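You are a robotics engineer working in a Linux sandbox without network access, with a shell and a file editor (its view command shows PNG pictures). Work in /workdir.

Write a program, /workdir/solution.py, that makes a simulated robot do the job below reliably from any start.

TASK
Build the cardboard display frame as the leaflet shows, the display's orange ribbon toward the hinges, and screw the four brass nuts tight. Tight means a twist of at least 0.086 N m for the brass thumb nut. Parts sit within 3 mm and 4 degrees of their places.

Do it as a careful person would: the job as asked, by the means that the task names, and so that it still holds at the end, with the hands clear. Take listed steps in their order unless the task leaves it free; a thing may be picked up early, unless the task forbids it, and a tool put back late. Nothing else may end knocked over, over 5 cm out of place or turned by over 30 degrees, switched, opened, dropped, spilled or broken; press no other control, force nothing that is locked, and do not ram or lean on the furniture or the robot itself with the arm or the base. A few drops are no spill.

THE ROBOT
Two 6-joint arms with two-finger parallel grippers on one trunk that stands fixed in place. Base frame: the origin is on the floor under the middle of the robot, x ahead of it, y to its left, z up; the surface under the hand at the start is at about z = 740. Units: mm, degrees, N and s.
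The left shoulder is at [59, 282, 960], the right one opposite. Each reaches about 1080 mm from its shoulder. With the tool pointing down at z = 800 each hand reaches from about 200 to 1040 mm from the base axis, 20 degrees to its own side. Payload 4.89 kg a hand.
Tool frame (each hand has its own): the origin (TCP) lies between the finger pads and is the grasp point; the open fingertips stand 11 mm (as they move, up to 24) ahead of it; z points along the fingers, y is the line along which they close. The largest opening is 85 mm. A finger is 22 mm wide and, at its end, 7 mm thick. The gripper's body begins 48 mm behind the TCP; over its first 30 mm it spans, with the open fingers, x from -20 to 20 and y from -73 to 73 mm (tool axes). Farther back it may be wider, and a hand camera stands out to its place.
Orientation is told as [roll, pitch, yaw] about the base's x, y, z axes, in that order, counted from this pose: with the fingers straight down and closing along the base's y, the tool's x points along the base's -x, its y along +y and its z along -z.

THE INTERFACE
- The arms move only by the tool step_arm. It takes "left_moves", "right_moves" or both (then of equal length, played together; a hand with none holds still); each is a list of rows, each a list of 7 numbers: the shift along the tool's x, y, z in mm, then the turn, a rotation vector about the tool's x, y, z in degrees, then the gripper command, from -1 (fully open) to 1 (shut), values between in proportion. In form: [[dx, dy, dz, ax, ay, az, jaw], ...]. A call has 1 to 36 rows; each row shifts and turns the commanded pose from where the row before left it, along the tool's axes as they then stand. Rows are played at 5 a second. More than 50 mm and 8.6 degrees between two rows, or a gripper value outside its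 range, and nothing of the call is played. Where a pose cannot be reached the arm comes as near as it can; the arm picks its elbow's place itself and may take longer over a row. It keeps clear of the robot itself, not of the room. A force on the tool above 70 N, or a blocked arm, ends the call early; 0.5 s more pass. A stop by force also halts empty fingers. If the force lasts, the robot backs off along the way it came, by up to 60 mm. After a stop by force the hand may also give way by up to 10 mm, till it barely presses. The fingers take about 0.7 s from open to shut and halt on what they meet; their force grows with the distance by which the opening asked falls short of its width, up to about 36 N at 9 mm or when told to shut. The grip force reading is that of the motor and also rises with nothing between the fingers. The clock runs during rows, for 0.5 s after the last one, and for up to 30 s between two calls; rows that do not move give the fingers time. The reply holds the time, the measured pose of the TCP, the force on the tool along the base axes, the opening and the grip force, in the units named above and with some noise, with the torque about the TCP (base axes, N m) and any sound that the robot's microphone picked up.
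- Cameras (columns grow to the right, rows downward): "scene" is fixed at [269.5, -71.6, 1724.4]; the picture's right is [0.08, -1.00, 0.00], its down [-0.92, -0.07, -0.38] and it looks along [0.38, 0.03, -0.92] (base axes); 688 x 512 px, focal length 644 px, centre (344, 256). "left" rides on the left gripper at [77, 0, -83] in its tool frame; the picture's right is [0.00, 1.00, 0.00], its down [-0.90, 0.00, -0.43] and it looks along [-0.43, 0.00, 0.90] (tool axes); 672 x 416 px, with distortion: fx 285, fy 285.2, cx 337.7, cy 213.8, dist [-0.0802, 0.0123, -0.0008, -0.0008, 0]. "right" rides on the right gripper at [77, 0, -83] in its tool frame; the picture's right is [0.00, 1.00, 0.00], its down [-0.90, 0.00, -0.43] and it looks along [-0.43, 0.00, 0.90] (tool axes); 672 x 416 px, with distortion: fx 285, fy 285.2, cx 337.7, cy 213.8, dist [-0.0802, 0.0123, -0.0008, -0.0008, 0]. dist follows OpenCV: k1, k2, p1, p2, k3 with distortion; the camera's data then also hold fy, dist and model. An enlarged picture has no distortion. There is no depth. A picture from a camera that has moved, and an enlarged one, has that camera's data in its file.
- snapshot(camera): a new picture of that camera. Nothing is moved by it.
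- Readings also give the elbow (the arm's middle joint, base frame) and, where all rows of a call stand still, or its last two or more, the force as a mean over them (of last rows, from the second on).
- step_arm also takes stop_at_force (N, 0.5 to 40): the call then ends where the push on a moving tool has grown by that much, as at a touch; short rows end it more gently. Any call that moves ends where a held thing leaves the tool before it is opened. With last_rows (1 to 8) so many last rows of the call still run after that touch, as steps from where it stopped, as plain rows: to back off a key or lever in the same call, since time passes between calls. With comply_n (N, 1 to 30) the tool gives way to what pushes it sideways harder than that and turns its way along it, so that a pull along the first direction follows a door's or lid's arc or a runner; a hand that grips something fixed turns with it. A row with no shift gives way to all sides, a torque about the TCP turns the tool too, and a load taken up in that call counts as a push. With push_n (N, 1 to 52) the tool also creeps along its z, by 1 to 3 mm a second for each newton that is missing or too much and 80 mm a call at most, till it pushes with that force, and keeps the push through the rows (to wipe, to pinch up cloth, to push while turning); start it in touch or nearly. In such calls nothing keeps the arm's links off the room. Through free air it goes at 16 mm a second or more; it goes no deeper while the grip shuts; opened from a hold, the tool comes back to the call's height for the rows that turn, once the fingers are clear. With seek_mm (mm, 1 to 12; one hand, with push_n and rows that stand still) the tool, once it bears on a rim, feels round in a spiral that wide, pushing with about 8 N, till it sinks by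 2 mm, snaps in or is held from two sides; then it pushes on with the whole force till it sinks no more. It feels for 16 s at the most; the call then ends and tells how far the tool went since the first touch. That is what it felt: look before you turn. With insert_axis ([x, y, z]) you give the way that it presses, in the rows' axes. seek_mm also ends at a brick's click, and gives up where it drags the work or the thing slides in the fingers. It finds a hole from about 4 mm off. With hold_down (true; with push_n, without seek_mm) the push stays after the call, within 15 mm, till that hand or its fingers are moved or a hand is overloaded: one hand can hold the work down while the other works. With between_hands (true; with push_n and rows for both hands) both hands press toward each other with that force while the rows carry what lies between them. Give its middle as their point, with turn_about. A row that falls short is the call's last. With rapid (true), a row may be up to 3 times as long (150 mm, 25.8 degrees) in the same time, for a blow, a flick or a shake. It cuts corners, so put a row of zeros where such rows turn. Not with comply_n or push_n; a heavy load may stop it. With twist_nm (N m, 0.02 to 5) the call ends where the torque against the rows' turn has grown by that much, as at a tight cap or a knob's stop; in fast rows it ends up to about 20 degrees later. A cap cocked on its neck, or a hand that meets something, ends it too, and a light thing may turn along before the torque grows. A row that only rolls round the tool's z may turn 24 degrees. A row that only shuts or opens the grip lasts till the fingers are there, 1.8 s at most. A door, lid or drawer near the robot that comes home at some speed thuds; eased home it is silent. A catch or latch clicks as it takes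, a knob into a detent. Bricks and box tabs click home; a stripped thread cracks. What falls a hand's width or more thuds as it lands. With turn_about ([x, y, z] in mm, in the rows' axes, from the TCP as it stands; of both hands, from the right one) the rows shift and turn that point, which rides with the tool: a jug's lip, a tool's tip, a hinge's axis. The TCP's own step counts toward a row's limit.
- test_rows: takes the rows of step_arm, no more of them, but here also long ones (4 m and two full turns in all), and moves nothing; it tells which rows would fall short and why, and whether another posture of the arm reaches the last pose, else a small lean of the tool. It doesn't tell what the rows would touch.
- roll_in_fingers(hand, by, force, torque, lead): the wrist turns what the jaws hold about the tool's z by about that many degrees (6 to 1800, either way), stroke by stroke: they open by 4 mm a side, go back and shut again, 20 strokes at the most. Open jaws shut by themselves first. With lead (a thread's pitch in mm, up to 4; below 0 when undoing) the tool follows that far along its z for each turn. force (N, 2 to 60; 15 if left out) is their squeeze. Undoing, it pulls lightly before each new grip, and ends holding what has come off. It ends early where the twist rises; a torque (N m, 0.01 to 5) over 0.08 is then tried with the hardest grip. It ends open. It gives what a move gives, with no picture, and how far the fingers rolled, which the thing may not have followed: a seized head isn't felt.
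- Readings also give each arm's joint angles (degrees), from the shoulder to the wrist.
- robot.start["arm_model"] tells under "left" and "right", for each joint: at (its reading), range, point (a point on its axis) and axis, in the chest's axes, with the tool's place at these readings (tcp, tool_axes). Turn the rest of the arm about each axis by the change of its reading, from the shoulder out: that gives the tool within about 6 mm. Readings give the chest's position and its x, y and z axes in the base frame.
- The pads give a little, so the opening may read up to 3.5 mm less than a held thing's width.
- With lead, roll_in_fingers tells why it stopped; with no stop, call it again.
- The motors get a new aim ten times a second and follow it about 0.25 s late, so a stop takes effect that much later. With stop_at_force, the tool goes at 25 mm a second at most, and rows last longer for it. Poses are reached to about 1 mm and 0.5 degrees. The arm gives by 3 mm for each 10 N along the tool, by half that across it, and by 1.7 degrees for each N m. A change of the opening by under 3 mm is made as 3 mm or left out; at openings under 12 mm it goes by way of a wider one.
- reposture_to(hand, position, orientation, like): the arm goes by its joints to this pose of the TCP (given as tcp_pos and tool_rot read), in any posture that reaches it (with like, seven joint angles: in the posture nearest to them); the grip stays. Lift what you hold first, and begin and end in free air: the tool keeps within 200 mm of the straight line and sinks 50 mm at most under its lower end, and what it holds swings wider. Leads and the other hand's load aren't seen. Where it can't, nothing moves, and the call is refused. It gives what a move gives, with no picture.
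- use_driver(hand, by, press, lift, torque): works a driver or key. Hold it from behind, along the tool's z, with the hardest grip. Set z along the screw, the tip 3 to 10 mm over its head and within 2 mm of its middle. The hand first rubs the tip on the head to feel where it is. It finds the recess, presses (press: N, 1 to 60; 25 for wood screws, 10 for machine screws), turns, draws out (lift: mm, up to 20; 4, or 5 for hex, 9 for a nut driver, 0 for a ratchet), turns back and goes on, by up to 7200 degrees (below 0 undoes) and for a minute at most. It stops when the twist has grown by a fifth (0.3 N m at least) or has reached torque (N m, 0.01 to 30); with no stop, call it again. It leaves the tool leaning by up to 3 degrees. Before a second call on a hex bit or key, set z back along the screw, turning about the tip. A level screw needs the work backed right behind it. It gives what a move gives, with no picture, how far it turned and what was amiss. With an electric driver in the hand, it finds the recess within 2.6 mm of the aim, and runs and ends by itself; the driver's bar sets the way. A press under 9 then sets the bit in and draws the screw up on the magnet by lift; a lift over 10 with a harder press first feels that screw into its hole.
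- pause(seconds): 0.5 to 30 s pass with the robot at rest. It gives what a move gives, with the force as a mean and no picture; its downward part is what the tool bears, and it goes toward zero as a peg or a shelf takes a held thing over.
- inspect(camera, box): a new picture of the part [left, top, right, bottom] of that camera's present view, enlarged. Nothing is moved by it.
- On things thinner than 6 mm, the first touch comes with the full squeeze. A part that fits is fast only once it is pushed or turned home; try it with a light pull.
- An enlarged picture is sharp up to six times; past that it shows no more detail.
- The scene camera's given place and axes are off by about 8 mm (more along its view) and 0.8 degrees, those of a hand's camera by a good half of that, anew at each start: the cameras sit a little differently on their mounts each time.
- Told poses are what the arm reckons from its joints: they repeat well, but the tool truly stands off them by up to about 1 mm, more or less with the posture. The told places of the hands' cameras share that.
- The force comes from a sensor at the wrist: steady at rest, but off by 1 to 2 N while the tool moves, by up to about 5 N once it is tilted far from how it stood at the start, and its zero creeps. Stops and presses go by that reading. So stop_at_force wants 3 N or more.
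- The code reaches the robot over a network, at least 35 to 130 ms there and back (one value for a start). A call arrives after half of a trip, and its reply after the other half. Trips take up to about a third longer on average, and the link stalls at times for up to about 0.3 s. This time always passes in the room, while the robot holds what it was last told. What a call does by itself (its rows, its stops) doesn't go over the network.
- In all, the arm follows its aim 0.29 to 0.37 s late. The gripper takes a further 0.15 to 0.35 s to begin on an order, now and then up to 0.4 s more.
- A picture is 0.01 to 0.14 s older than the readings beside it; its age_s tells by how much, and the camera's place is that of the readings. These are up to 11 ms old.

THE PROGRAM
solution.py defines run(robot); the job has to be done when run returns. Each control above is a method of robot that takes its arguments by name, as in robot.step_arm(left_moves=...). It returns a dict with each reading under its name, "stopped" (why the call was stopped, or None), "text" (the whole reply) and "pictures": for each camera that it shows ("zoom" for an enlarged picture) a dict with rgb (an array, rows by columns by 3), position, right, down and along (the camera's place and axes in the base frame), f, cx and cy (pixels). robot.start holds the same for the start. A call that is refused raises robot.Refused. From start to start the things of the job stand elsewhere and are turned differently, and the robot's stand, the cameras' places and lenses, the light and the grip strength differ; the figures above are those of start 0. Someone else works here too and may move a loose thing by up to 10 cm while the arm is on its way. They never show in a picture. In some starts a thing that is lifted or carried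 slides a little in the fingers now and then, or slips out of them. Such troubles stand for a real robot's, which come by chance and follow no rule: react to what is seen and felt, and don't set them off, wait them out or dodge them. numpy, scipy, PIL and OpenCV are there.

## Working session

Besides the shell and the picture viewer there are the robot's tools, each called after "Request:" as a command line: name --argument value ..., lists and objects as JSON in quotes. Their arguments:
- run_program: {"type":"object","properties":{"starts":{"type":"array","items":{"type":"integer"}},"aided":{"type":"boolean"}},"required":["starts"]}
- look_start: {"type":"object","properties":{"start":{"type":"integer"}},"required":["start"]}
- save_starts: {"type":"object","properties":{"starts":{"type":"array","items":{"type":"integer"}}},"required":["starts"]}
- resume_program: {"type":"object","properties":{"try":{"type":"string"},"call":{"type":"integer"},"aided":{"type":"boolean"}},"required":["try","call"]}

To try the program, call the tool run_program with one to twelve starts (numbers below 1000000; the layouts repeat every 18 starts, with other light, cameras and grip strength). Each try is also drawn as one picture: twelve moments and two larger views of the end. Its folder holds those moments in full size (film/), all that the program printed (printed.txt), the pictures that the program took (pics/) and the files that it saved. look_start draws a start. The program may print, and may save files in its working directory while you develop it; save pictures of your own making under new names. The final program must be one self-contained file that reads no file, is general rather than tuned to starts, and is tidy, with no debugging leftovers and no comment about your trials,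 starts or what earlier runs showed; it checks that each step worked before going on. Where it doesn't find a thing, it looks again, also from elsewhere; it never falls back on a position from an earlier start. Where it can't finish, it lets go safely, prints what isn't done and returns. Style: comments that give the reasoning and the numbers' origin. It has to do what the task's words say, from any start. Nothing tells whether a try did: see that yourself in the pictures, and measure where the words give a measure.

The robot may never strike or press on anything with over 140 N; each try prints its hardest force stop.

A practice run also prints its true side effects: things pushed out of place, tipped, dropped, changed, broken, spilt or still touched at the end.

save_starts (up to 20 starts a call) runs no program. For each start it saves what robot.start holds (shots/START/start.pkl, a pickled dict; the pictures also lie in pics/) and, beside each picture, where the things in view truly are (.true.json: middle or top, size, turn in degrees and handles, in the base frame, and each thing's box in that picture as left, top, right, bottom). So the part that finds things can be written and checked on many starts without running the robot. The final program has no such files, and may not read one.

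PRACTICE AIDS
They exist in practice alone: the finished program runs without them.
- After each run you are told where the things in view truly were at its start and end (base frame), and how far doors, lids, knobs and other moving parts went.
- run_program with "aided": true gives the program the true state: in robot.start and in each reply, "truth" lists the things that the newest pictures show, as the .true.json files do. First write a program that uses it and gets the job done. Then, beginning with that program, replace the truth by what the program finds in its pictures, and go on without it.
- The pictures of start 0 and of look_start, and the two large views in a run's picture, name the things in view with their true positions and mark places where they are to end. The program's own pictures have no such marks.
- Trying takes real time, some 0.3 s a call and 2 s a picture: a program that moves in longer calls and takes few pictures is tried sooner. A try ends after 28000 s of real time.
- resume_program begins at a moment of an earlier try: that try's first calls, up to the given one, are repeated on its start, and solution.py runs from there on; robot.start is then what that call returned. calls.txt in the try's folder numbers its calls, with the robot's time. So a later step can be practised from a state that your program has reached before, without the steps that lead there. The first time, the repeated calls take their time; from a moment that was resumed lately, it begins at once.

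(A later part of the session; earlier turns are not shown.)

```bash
                return True
            if part is DISPLAY or presses == 2 or np.abs(errors[:, :2]).max() > 3.0:
                break
            self.press(arm, frame, goal)
        print(f"The {part.name} lies amiss on the stack.")
        self.set_aside(part, frame)
        return False

    def press(self, arm, frame, goal):
        """Shut fingers press lightly on each end bar, between the studs; the higher end first."""
        arm.opening = 0.0
        for spot in sorted(carry(frame, [[-69.5, 0.0, 0.0], [69.5, 0.0, 0.0]]), key=lambda point: -point[2]):
            bearing = arm.bearing(spot)
            axes = tool_axes(bearing + wrap(yaw_of(goal) + 90.0 - bearing, 180.0))
            tool = pose([*spot[:2], goal[2, 3] + finger_reach(0.0)], axes)
            arm.travel(arm.cleared(tool))
            arm.lower(raised(tool, -2.0), 7.0)
            arm.rise(20.0)

EOF
cat > src/f_nuts.py <<'EOF'

# ---------------------------------------------------------------- the nuts

NUT_OPENING, NUT_SQUEEZE = 27.0, 11.0
# Leans at which camera and knuckles stay clear of the table.
LEANS = np.arange(-25.0, 51.0, 5.0)
# A stroke uses nearly the whole range of the last joint, in rows of 24 degrees.
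STROKE_ROWS = 13
STROKE_ADVANCE = NUT_PITCH * STROKE_ROWS * 24.0 / 360.0
SEATED = LAYERS[-1][1] - NUT_BOTTOM
# Well over the 0.086 N m asked, for the sensor's error; under the 0.2 at which the pads slip.
FINAL_TWIST = 0.14


def nut_depth(axis_z):
    """How far a nut reaches below its middle, for this upward part of its axis."""
    slant = np.sqrt(1.0 - np.minimum(axis_z ** 2, 1.0))
    return np.maximum(NUT_TOP * np.abs(axis_z) + 7.6 * slant, -NUT_BOTTOM * axis_z + 5.2 * slant)


def keeps(reference, level_weight, height_weight):
    """Conditions for a fit from one view: the nut stays near this place, and keeps this axis."""
    def conditions(frame):
        shift = (frame[:3, 3] - reference[:3, 3]) * [level_weight, level_weight, height_weight]
        return np.concatenate([shift, 0.15 * np.degrees(frame[:3, 2] - reference[:3, 2])])
    return conditions


class Ground:
    """How far each place around a nut is from anything but bare table."""

    def __init__(self, views, nut, table_z):
        plans = [Plan([view], np.array([*nut[:2, 3], table_z + 2.0]), 160.0, 2.0) for view in views]
        self.points = plans[0].points
        # Fingers and shadows move between the views; what lies on the table does not.
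        clutter = np.all([plan.clutter() for plan in plans], axis=0)
        clutter &= np.linalg.norm(self.points[..., :2] - nut[:2, 3], axis=-1) > 10.0
        clutter = ndimage.binary_opening(clutter, np.ones((2, 2)))
        self.room = 2.0 * ndimage.distance_transform_edt(np.pad(~clutter, 1))[1:-1, 1:-1]

    def crowding(self, point, yaw):
        """How much stands where the open fingers would come down."""
        feet = carry(flat_pose(point, yaw), grid_points((-11, -4, 4, 11), (-20, -15, -10, 10, 15, 20)))
        index = np.rint((feet - self.points[0, 0])[:, :2] / 2.0).astype(int)
        return np.maximum(0.0, 4.0 - self.room[index[:, 0], index[:, 1]]).mean()

    def free_places(self, near):
        """Bare places with room for the fingers, the roomy and near ones first."""
        points, room = self.points[::4, ::4].reshape(-1, 3), self.room[::4, ::4].ravel()
        score = np.minimum(room, 40.0) - 0.08 * np.linalg.norm(points - near, axis=1)
        return [points[index] for index in np.argsort(-score) if room[index] > 20.0]


class Fastener:
    def __init__(self, bench):
        self.bench, self.room = bench, bench.room
        self.spots, self.misses = [], []
        self.begun, self.tight = set(), set()

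    def fasten_all(self):
        """All four nuts are begun before any is tightened. The frame lies loose on the table,
        so for the tightening one hand holds it down while the other turns."""
        bench = self.bench
        for _ in range(30):
            if len(self.begun) < len(HOLES) and bench.attempt(self.next_nut) is False:
                break
        left, right = bench.arms
        right_end = 1 if bench.plate[1, 0] < 0 else -1
        for worker, holder, end in ((right, left, right_end), (left, right, -right_end)):
            for _ in range(4):
                studs = [k for k in sorted(self.begun - self.tight) if HOLES[k, 0] * end > 0]
                if studs:
                    bench.attempt(self.tighten_end, worker, holder, end, studs)

    def stud(self, k, height):
        return carry(self.bench.plate, HOLES[k] + height * UP)

    def find_spots(self):
        """Places off the finished studs that may be nuts, and have not been looked at in vain twice."""
        bench = self.bench
        for views in bench.overviews():
            plate = bench.renew_plate(views, bench.table_plan(views, 2.0))
            taken = [carry(plate, HOLES[k] + SEATED * UP) for k in self.begun]
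            spots = [spot for spot in NUT.spots(bench.table_plan(views, 1.0))
                     if all(np.linalg.norm(np.cross(unit(spot - views[0].eye), spot - nut)) > 16.0 for nut in taken)
                     and np.linalg.norm(spot - plate[:3, 3]) < 450.0]
            self.spots = sorted((spot for spot in spots if self.missed(spot) < 2), key=self.missed)
            log("spots", [s[:2].round().tolist() for s in self.spots])  #D
            if self.spots:
                break
        bench.stale = False

    def missed(self, spot):
        return sum(np.linalg.norm(spot - miss) < 15.0 for miss in self.misses)

    def next_nut(self):
        """Takes one nut a step further: onto a stud, or first upright and within easy reach.
        Gives False when there is none left to be found."""
        bench = self.bench
        if bench.stale or not self.spots or self.missed(self.spots[0]):
            self.find_spots()
        if not self.spots:
            return False
        spot = self.spots.pop(0)
        arm = bench.use(min(bench.arms, key=lambda arm: arm.strain(pose(spot + 60.0 * UP, TOOL_DOWN)) - arm.outward * spot[1] / 100))
        self.misses.append(spot)
        nut, views = self.sight(arm, spot)
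        self.misses.pop()
        free = [k for k in range(len(HOLES)) if k not in self.begun]
        if nut[2, 3] > bench.plate[2, 3] + SEATED - 2.0:
            bench.measure_stack(arm)
            if any(np.linalg.norm(self.stud(k, 0.0)[:2] - nut[:2, 3]) < 2.0 and self.on_stud(arm, k) is not None for k in range(len(HOLES))):
                return True
        ground = Ground(views, nut, bench.table_z)
        studs = [k for k in free if self.room.allows(arm, self.turning_pose(arm, self.stud(k, 70.0)))]
        direct = self.grips(arm, nut, ground, [0.0]) if tilt_of(nut) < 6.0 and studs else []
        if direct:
            held = self.pick(arm, nut, direct)[0]
            self.begin(arm, held, max(studs, key=lambda k: -arm.outward * self.stud(k, 0.0)[1] * (len(free) > 2)))
        else:
            self.lay_anew(arm, ground, *self.pick(arm, nut, self.grips(arm, nut, ground, LEANS)))
        return True

    def sight(self, arm, spot):
        """The nut's pose from two sides, which also tells a nut from a drawing of one."""
        arm.opening = FULL_OPEN
        wides, nears, points = [], [], []
        for swing in (-50.0, 50.0):
            arm.travel(self.room.viewpoint(arm, spot, 105.0, arm.bearing(spot) + swing))
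            wides.append(arm.look([spot], 110.0))
            seen = NUT.spots(Plan(wides[-1:], spot, 60.0, 1.0))
            spot = min(seen, key=lambda point, spot=spot: np.linalg.norm(point - spot), default=None)
            if spot is None:
                raise Trouble("no nut lies where one seemed to be")
            points.append(spot)
            nears.append(arm.look([spot], 22.0))
        middle, miss = crossing([view.eye for view in wides], points)
        nut, share = NUT.find_pose(nears, middle)
        log("nut", arm.side, fmt(nut), "share %.2f miss %.1f" % (share, miss), middle.round(1))  #D
        if share < 0.6 or not 1.0 < nut[2, 3] - self.bench.table_z < 50.0:
            raise Trouble("what seemed to be a nut does not show as one from close by")
        self.room.include(nut[:3, 3] + NUT_RADIUS * heading(np.arange(0.0, 360.0, 45.0)))
        return nut, wides

    def grips(self, arm, nut, ground, leans):
        """Grips across the knurl, best first: the tool's pose, and the lean at which to set the nut
        down again. A change of lean between taking and setting down tips the nut by as much."""
        middle, axis = nut[:3, 3], nut[:3, 2]
        standing = abs(axis[2]) > 0.97
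        support = middle[2] - nut_depth(axis[2])
        # On the peg strip, 8 mm high, the fingertips stay above the pegs' 6 mm.
        floor = support + (6.8 if 5.0 < support - self.bench.table_z < 11.0 else 0.8)
        azimuth = np.degrees(np.arctan2(axis[1], axis[0]))
        along_knurl = np.linspace(-NUT_TOP, NUT_TOP, 10)
        options = []
        for yaw in np.arange(0.0, 360.0, 15.0) if standing else (azimuth, azimuth + 180.0):
            crowding = ground.crowding(middle, yaw)
            tipped = np.degrees(np.arctan2(axis @ heading(yaw), axis[2]))
            for lean, aside in itertools.product(leans, (0.0, -3.0, 3.0, -6.0, 6.0) if len(leans) > 1 else (0.0,)):
                sin, cos = np.sin(np.radians(lean)), np.cos(np.radians(lean))
                depth = min(3.5 if standing else 5.0, (middle[2] - floor - 11.0 * abs(sin) - aside * sin) / cos)
                covered = (depth + along_knurl * np.cos(np.radians(tipped - lean)) > 0.0).sum()
                if covered < 5:
                    continue
                left = np.radians(np.abs(wrap(tipped + LEANS - lean)))
                sin, cos = np.sin(np.radians(LEANS)), np.cos(np.radians(LEANS))
                fall = np.maximum(0.0, depth * cos + 11.0 * np.abs(sin) + aside * sin - nut_depth(np.cos(left)))
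                costs = np.degrees(left) + 1.5 * fall + 0.1 * np.abs(LEANS)
                axes = tool_axes(yaw, lean)
                tool = pose(middle - axes @ [aside, 0.0, finger_reach(2 * NUT_RADIUS) - depth], axes)
                cost = costs.min() - covered + 0.1 * abs(lean) + 0.3 * abs(aside) + 15.0 * crowding
                options.append((cost + abs(wrap(yaw - arm.bearing(middle) - 40.0)) / 100, tool, LEANS[costs.argmin()]))
        chosen = []
        for _, tool, lean in sorted(options, key=lambda option: option[0]):
            distinct = all(abs(tool[:3, 1] @ other[:3, 1]) < 0.8 for other, _ in chosen)
            if distinct and self.room.allows(arm, tool) and self.room.allows(arm, raised(tool, 40.0)):
                chosen.append((tool, lean))
        return chosen

    def pick(self, arm, nut, grips):
        """Takes up the nut with the first grip that finds room. Gives the nut's pose in the tool's
        frame and that grip's lean for setting down."""
        for tool, lean in grips:
            arm.opening = NUT_OPENING
            arm.travel(raised(tool, 25.0))
            seen, share = fit([arm.look([nut[:3, 3]], 20.0)], NUT, nut, conditions=keeps(nut, 0.0, 3.0))
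            log("   over nut", fmt(seen), "share %.2f" % share, "tool", fmt(tool), "put lean", lean)  #D
            if share < 0.55 or gap(seen, nut)[0] > 4.0:
                raise Trouble("the nut is no longer where it was seen")
            tool = pose(seen[:3, 3] - nut[:3, 3]) @ tool
            arm.settle(raised(tool, 20.0), within=0.7)
            if arm.lower(tool, 4.0):
                if arm.tool[2, 3] > tool[2, 3] + 1.8:
                    arm.rise(25.0)
                    continue
                arm.rise(0.8)
            arm.settle(pose([*tool[:2, 3], arm.tool[2, 3]], tool[:3, :3]), within=0.7, tries=1)
            # 5 mm under the knurl's width gives about 18 N.
            if not 13.5 < arm.grip(NUT_SQUEEZE) < 17.0:
                raise Trouble(f"the fingers closed to {arm.read('grip_width')} mm, not on the nut")
            arm.way_back, held = arm.tool, inverse(arm.tool) @ seen
            held[1, 3] = 0.0
            arm.rise(30.0)
            return self.held_pose(arm, held), lean
        raise Trouble("the fingers find no way to the nut")

    @staticmethod
    def held_pose(arm, held, depth_weight=0.5):
        """Where the nut lies in the hand now. One view tells its distance poorly, so it is taken
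        to lie as deep between the pads as it did, as far as the picture allows."""
        view = arm.look([carry(arm.tool, held[:3, 3])], 20.0)
        expected = arm.tool_at(view) @ held
        frame, share = fit([view], NUT, expected, (4.0,) + NUT.reaches, keeps(expected, 0.0, depth_weight))
        free = fit([view], NUT, frame)[0]  #D
        log("   nut held", fmt(inverse(arm.tool_at(view)) @ frame), "share %.2f" % share, "was", held[:3, 3].round(2), "free", fmt(inverse(arm.tool_at(view)) @ free), "w", arm.read("grip_width"), arm.read("grip_force"))  #D
        if share < 0.5:
            raise Trouble("the nut is not in the hand as it was")
        return inverse(arm.tool_at(view)) @ frame

    def lay_anew(self, arm, ground, held, lean):
        """Sets the nut down on bare table near the plate, from where it is taken again."""
        bench = self.bench
        for place in ground.free_places(bench.plate[:3, 3])[:150]:
            if min(other.strain(pose(place + 60.0 * UP, TOOL_DOWN)) for other in bench.arms) > 0.0:
                continue
            for swing in sorted(range(-150, 151, 30), key=abs):
                axes = tool_axes(yaw_of(arm.aim) + 180.0 + swing, lean)
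                tool = pose(place - axes @ held[:3, 3], axes)
                lowest = min(fingertips(tool, 2 * NUT_RADIUS)[:, 2].min(), place[2] - nut_depth((tool @ held)[2, 2]))
                tool = raised(tool, bench.table_z - lowest)
                if self.room.allows(arm, tool) and self.room.allows(arm, raised(tool, 55.0)):
                    log("   lay anew", fmt(tool), "nut", fmt(tool @ held))  #D
                    arm.travel(raised(tool, 20.0), hang=6.0)
                    arm.lower(raised(tool, -3.0), 3.5)
                    arm.way_back = None
                    arm.grip(NUT_OPENING + 6.0)
                    arm.rise(30.0)
                    self.spots.insert(0, place + 8.0 * UP)
                    return
        raise Trouble("there is no free place to set the nut down")

    @staticmethod
    def turning_pose(arm, point):
        """Fingers down, the last joint wound back for a whole stroke."""
        return pose(point, tool_axes(arm.bearing(point) + 12.0 * STROKE_ROWS))

    def begin(self, arm, held, k):
        """Sets the nut on the stud, whose tip enters it by 3 mm, and gives it two strokes."""
        self.bench.measure_stack(arm)
        tip = self.stud(k, STUD_TOP)
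        over = self.turning_pose(arm, tip - NUT_BOTTOM * UP)
        arm.travel(raised(over @ pose(-held[:3, 3]), 9.0), hang=6.0)
        for felt in range(4):
            held = self.held_pose(arm, held, 3.0 if felt else 0.5)
            if (over @ held)[2, 2] < np.cos(np.radians(6.0)):
                raise Trouble("the nut lies aslant in the fingers")
            touching = over @ pose(-held[:3, 3])
            arm.settle(raised(touching, 3.0))
            touched = arm.lower(raised(arm.aim, -10.0), 4.0)
            sunk = touching[2, 3] - arm.tool[2, 3]
            log("   on stud", k, "touched", touched, "sunk %.2f" % sunk, (arm.tool[:2, 3] - touching[:2, 3]).round(2), arm.read("wrist_force"))  #D
            if not touched:
                raise Trouble("the nut met no stud")
            if sunk > 1.5:
                break
            # It stood on the tip, which tells how deep it really lies between the pads.
            held[2, 3] -= sunk
            arm.rise(7.0)
        else:
            raise Trouble("the nut does not go onto the stud")
        arm.way_back = None
        self.wind(arm, 2, held[:3, 3])
        arm.rise(25.0)
        if self.on_stud(arm, k) is None:
            raise Trouble("the nut does not sit on its stud")

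    @staticmethod
    def wind(arm, strokes, centre=(0.0, 0.0, 0.0)):
        """Turns the nut clockwise, stroke by stroke, following its thread down, until it resists.
        centre is the nut's place in the tool's frame. Ends open; tells whether it resisted."""
        def rolls(angle, advance):
            return [arm.aim @ pose(centre) @ nudge([0, 0, advance * t, 0, 0, angle * STROKE_ROWS * t]) @ inverse(pose(centre))
                    for t in np.arange(1, STROKE_ROWS + 1) / STROKE_ROWS]

        for stroke in range(strokes):
            if stroke and arm.play(rolls(-24.0, 0.0)):
                raise Trouble(f"the open hand was stopped beside the nut ({arm.reply['stopped']})")
            if arm.opening != NUT_SQUEEZE and not 13.5 < arm.grip(NUT_SQUEEZE) < 17.5:
                raise Trouble(f"the fingers closed to {arm.read('grip_width')} mm, not on the nut")
            # Running down takes up to 0.05 N m.
            stopped = arm.play(rolls(24.0, STROKE_ADVANCE), twist_nm=0.09)
            log("   stroke", stroke, arm.tool[:3, 3].round(1), arm.read("wrist_force"), arm.read("wrist_torque"), arm.read("grip_width"))  #D
            arm.grip(NUT_OPENING)
            if stopped:
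                return True
        return False

    def on_stud(self, arm, k):
        """The pose of the nut that stands upright on this stud, or None. Notes which it was."""
        middle = self.stud(k, SEATED + 3.0)
        arm.opening = max(arm.opening, NUT_OPENING + 16.0)
        arm.travel(self.room.viewpoint(arm, middle, 65.0, yaw_of(arm.aim) + 180.0))
        nut, share = fit([arm.look([middle], 20.0)], NUT, pose(middle), (4.0,) + NUT.reaches, keeps(pose(middle), 1.0, 0.0))
        log("   nut on stud", k, fmt(inverse(self.bench.plate @ pose(HOLES[k])) @ nut), "share %.2f" % share)  #D
        if share < 0.5 or level_gap(nut, pose(middle)) > 2.0 or tilt_of(nut) > 6.0:
            self.begun.discard(k)
            return None
        self.begun.add(k)
        return nut

    def hold_frame(self, arm, end):
        """Shut fingertips press with 10 N on the bezel's end bar, between two studs. The hand leans
        45 degrees outward, which leaves the other one room to turn."""
        plate = self.bench.plate
        arm.opening = 0.0
        for swing, (yaw, roll) in itertools.product((0, -25, 25, -50, 50), ((90, 45), (-90, -45))):
            axes = tool_axes(yaw_of(plate) + 90.0 * (1 + end) + swing + yaw, 0.0, roll)
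            tool = pose(carry(plate, [64.0 * end, 0.0, 0.0]) - finger_reach(0.0) * axes[:, 2], axes)
            tool = raised(tool, plate[2, 3] + self.bench.stack_top - fingertips(tool, 0.0)[:, 2].min())
            if self.room.allows(arm, raised(tool, 8.0)) and self.room.allows(arm, raised(tool, 35.0)):
                arm.travel(arm.cleared(tool))
                touched = arm.lower(raised(tool, -5.0), 4.0)
                log("holder", arm.side, touched, fmt(arm.tool), "vs", fmt(tool))  #D
                if not touched or abs(arm.tool[2, 3] - tool[2, 3]) > 5.0:
                    raise Trouble("the holding hand does not find the bezel's top")
                arm.play([arm.aim] * 5, push_n=10.0, hold_down=True, insert_axis=(-axes[2]).round(4).tolist())
                return
        raise Trouble(f"the {arm.side} hand cannot reach the frame to hold it")

    def tighten_end(self, worker, holder, end, studs):
        bench = self.bench
        if bench.stale:
            views = next(bench.overviews())
            bench.renew_plate(views, bench.table_plan(views, 2.0))
            bench.stale = False
        bench.use(worker).opening = FULL_OPEN
        bench.measure_stack(worker, end)
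        self.hold_frame(holder, -end)
        for k in studs:
            worker.opening = FULL_OPEN
            bench.measure_stack(worker, end)
            self.tighten(worker, k)
        bench.park(worker)
        holder.rise(30.0)

    def tighten(self, arm, k):
        """Runs the nut down and twists it tight. It counts as tight when the wrist has felt the
        twist and the picture shows the nut down on the bezel."""
        twisted = False
        for _ in range(5):
            nut = self.on_stud(arm, k)
            if nut is None:
                raise Trouble("a nut is missing from its stud")
            left = nut[2, 3] - self.bench.plate[2, 3] - SEATED
            if twisted and left < 0.9:
                self.tight.add(k)
                return
            # The fingertips end 1 mm above the knurl's lower rim.
            tool = self.turning_pose(arm, nut[:3, 3] + (finger_reach(2 * NUT_RADIUS) - 3.5) * UP)
            arm.opening = NUT_OPENING
            arm.travel(raised(tool, 15.0))
            if arm.lower(tool, 4.0):
                raise Trouble("the fingers met something beside the nut")
            arm.settle(tool)
            twisted = self.wind(arm, int(max(left, 0.0) / STROKE_ADVANCE) + 2)
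            if twisted:
                # From the last joint's middle, with the hardest grip.
                arm.move(pose(arm.aim[:3, 3], tool_axes(arm.bearing(nut[:3, 3]) + 60.0)))
                stopped = arm.call("roll_in_fingers", hand=arm.side, by=120.0, force=36.0, torque=FINAL_TWIST, lead=NUT_PITCH)
                log("   final", [l for l in arm.reply["text"].split("\n") if l.startswith(("fingers", "strokes", "stopped"))])  #D
                arm.aim, twisted = arm.tool, "torque asked" in (stopped or "")
                arm.grip(NUT_OPENING)
            arm.rise(25.0)
        raise Trouble("a nut does not come tight")


def run(robot):
    bench = Bench(robot)
    fastener = Fastener(bench)
    if all(any(bench.attempt(bench.calibrate, arm) for _ in range(4)) for arm in bench.arms):
        Stacker(bench).lay_all()
    if bench.level == len(LAYERS):
        fastener.fasten_all()
    for arm in bench.arms:
        bench.attempt(bench.park, arm)
    undone = [f"lay the {part.name}" for part, _ in LAYERS[bench.level:]]
    if len(fastener.tight) < len(HOLES):
        undone.append(f"screw {len(HOLES) - len(fastener.tight)} of the nuts tight")
    log("end")  #D
    print("Not done: " + ", ".join(undone) + "." if undone else "The frame is built and its four nuts are tight.")
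EOF
python - <<'EOF'
s=open('/workdir/src/a_head.py').read()
s=s.replace("from functools import","from contextlib import suppress\nfrom functools import")
open('/workdir/src/a_head.py','w').write(s)
s=open('/workdir/src/b_vision.py').read()
s=s.replace('''def fit(views, shape, frame, reaches=None, conditions=lambda frame: np.zeros(0)):''','''def fit(views, shape, frame, reaches=None, conditions=None):''')
s=s.replace('''            return np.concatenate([edge_misfit(view, moved, edges) for view, edges in zip(views, found)]), conditions(moved)
''','''            measured = np.concatenate([edge_misfit(view, moved, edges) for view, edges in zip(views, found)])
            return measured, conditions(moved) if conditions else np.zeros(0)
''')
s=s.replace("def confirm(self, views, guess, reaches=None):","def confirm(self, views, guess, reaches=None, conditions=None):").replace("frame, share = fit(views, self, guess, reaches)\n","frame, share = fit(views, self, guess, reaches, conditions)\n")
open('/workdir/src/b_vision.py','w').write(s)
s=open('/workdir/src/c_arm.py').read()
old=s[s.index("    def travel(self"):s.index("        stopped = self.move(*stops")]
new='''    def cleared(self, tool, hang=0.0):
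        """The pose, raised if need be so that the fingertips, and a load that hangs lower, clear the work."""
        return raised(tool, max(0.0, CLEAR_Z + hang - fingertips(tool, self.opening)[:, 2].min()))

    def travel(self, target, hang=0.0):
        """Up, across and down."""
        stops = [self.cleared(end, hang) for end in (self.aim, target) if self.cleared(end, hang)[2, 3] > end[2, 3] + 1.0]
'''
open('/workdir/src/c_arm.py','w').write(s.replace(old,new))
EOF
cat > dev/build.py <<'EOF'
"""usage: build.py [final]  -> solution.py (final: without the #D lines)"""
import sys,glob
src=''.join(open(f).read() for f in sorted(glob.glob('/workdir/src/[a-z]_*.py')))
if 'final' in sys.argv: src=''.join(l for l in src.splitlines(True) if not l.rstrip().endswith('#D'))
compile(src,'solution.py','exec')
open('/workdir/solution.py','w').write(src);print(len(src.splitlines()),'lines')
EOF
python dev/build.py; python -m pyflakes solution.py 2>&1 | head
```

```text
1653 lines
python3.13: No module named pyflakes
```

```bash
cd /workdir; ls -la . src dev; wc -l src/*.py solution.py; cat dev/build.py
```

```text
.:
total 124
drwxr-xr-x 10 agent agent  4096 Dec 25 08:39 .
drwxr-xr-x 22 root  root   4096 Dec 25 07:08 ..
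drwxr-xr-x  2 agent agent  4096 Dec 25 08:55 dev
drwxr-xr-x  2 agent agent  4096 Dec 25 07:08 pics
drwxr-xr-x 26 agent agent  4096 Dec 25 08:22 runs
drwxr-xr-x 20 agent agent  4096 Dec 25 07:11 shots
-rw-r--r--  1 agent agent 85361 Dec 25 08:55 solution.py
drwxr-xr-x  2 agent agent  4096 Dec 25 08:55 src
drwxr-xr-x  2 agent agent  4096 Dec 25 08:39 src_old
drwxr-xr-x  3 agent agent  4096 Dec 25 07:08 start0
drwxr-xr-x  2 agent agent  4096 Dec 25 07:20 view

dev:
total 140
drwxr-xr-x  2 agent agent 4096 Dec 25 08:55 .
drwxr-xr-x 10 agent agent 4096 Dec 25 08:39 ..
-rw-r--r--  1 agent agent 2608 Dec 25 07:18 ba1.py
-rw-r--r--  1 agent agent  391 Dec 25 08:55 build.py
-rw-r--r--  1 agent agent 1035 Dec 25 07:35 common.py
-rw-r--r--  1 agent agent 1597 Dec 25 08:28 corr.json
-rw-r--r--  1 agent agent 1676 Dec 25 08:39 dbg.py
-rw-r--r--  1 agent agent 1169 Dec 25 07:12 e1.py
-rw-r--r--  1 agent agent 3093 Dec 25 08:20 e10.py
-rw-r--r--  1 agent agent 2088 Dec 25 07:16 e2.py
-rw-r--r--  1 agent agent 5082 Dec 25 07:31 e3.py
-rw-r--r--  1 agent agent  860 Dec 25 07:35 e4.py
-rw-r--r--  1 agent agent  900 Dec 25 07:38 e5.py
-rw-r--r--  1 agent agent 1764 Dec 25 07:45 e6.py
-rw-r--r--  1 agent agent 2325 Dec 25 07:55 e7.py
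-rw-r--r--  1 agent agent 1361 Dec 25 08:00 e8.py
-rw-r--r--  1 agent agent  606 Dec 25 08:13 e9.py
-rw-r--r--  1 agent agent 1058 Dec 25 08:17 lay.py
-rw-r--r--  1 agent agent  645 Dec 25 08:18 lf.py
-rw-r--r--  1 agent agent 2409 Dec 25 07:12 lib0.py
-rw-r--r--  1 agent agent 1970 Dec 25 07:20 meas.py
-rw-r--r--  1 agent agent  744 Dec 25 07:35 mkres.py
-rw-r--r--  1 agent agent  616 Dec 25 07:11 mont.py
-rw-r--r--  1 agent agent  489 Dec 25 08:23 t1.py
-rw-r--r--  1 agent agent  443 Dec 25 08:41 t10.py
-rw-r--r--  1 agent agent  801 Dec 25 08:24 t2.py
-rw-r--r--  1 agent agent 1416 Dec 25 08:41 t3.py
-rw-r--r--  1 agent agent  729 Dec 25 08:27 t4.py
-rw-r--r--  1 agent agent 1312 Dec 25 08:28 t5.py
-rw-r--r--  1 agent agent 1562 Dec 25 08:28 t6.py
-rw-r--r--  1 agent agent  599 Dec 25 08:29 t7.py
-rw-r--r--  1 agent agent  850 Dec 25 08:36 t8.py
-rw-r--r--  1 agent agent 1180 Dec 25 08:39 t9.py
-rw-r--r--  1 agent agent  975 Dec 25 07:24 t_scene.py

src:
total 104
drwxr-xr-x  2 agent agent  4096 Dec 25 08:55 .
drwxr-xr-x 10 agent agent  4096 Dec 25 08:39 ..
-rw-r--r--  1 agent agent  2956 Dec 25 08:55 a_head.py
-rw-r--r--  1 agent agent 23121 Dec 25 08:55 b_vision.py
-rw-r--r--  1 agent agent 14868 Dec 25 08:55 c_arm.py
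-rw-r--r--  1 agent agent  9294 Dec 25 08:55 d_bench.py
-rw-r--r--  1 agent agent 13793 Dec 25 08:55 e_layers.py
-rw-r--r--  1 agent agent 21329 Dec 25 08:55 f_nuts.py
   104 src/a_head.py
   453 src/b_vision.py
   272 src/c_arm.py
   195 src/d_bench.py
   239 src/e_layers.py
   390 src/f_nuts.py
  1653 solution.py
  3306 total
"""usage: build.py [final]  -> solution.py (final: without the #D lines)"""
import sys,glob
src=''.join(open(f).read() for f in sorted(glob.glob('/workdir/src/[a-z]_*.py')))
if 'final' in sys.argv: src=''.join(l for l in src.splitlines(True) if not l.rstrip().endswith('#D'))
compile(src,'solution.py','exec')
open('/workdir/solution.py','w').write(src);print(len(src.splitlines()),'lines')
```

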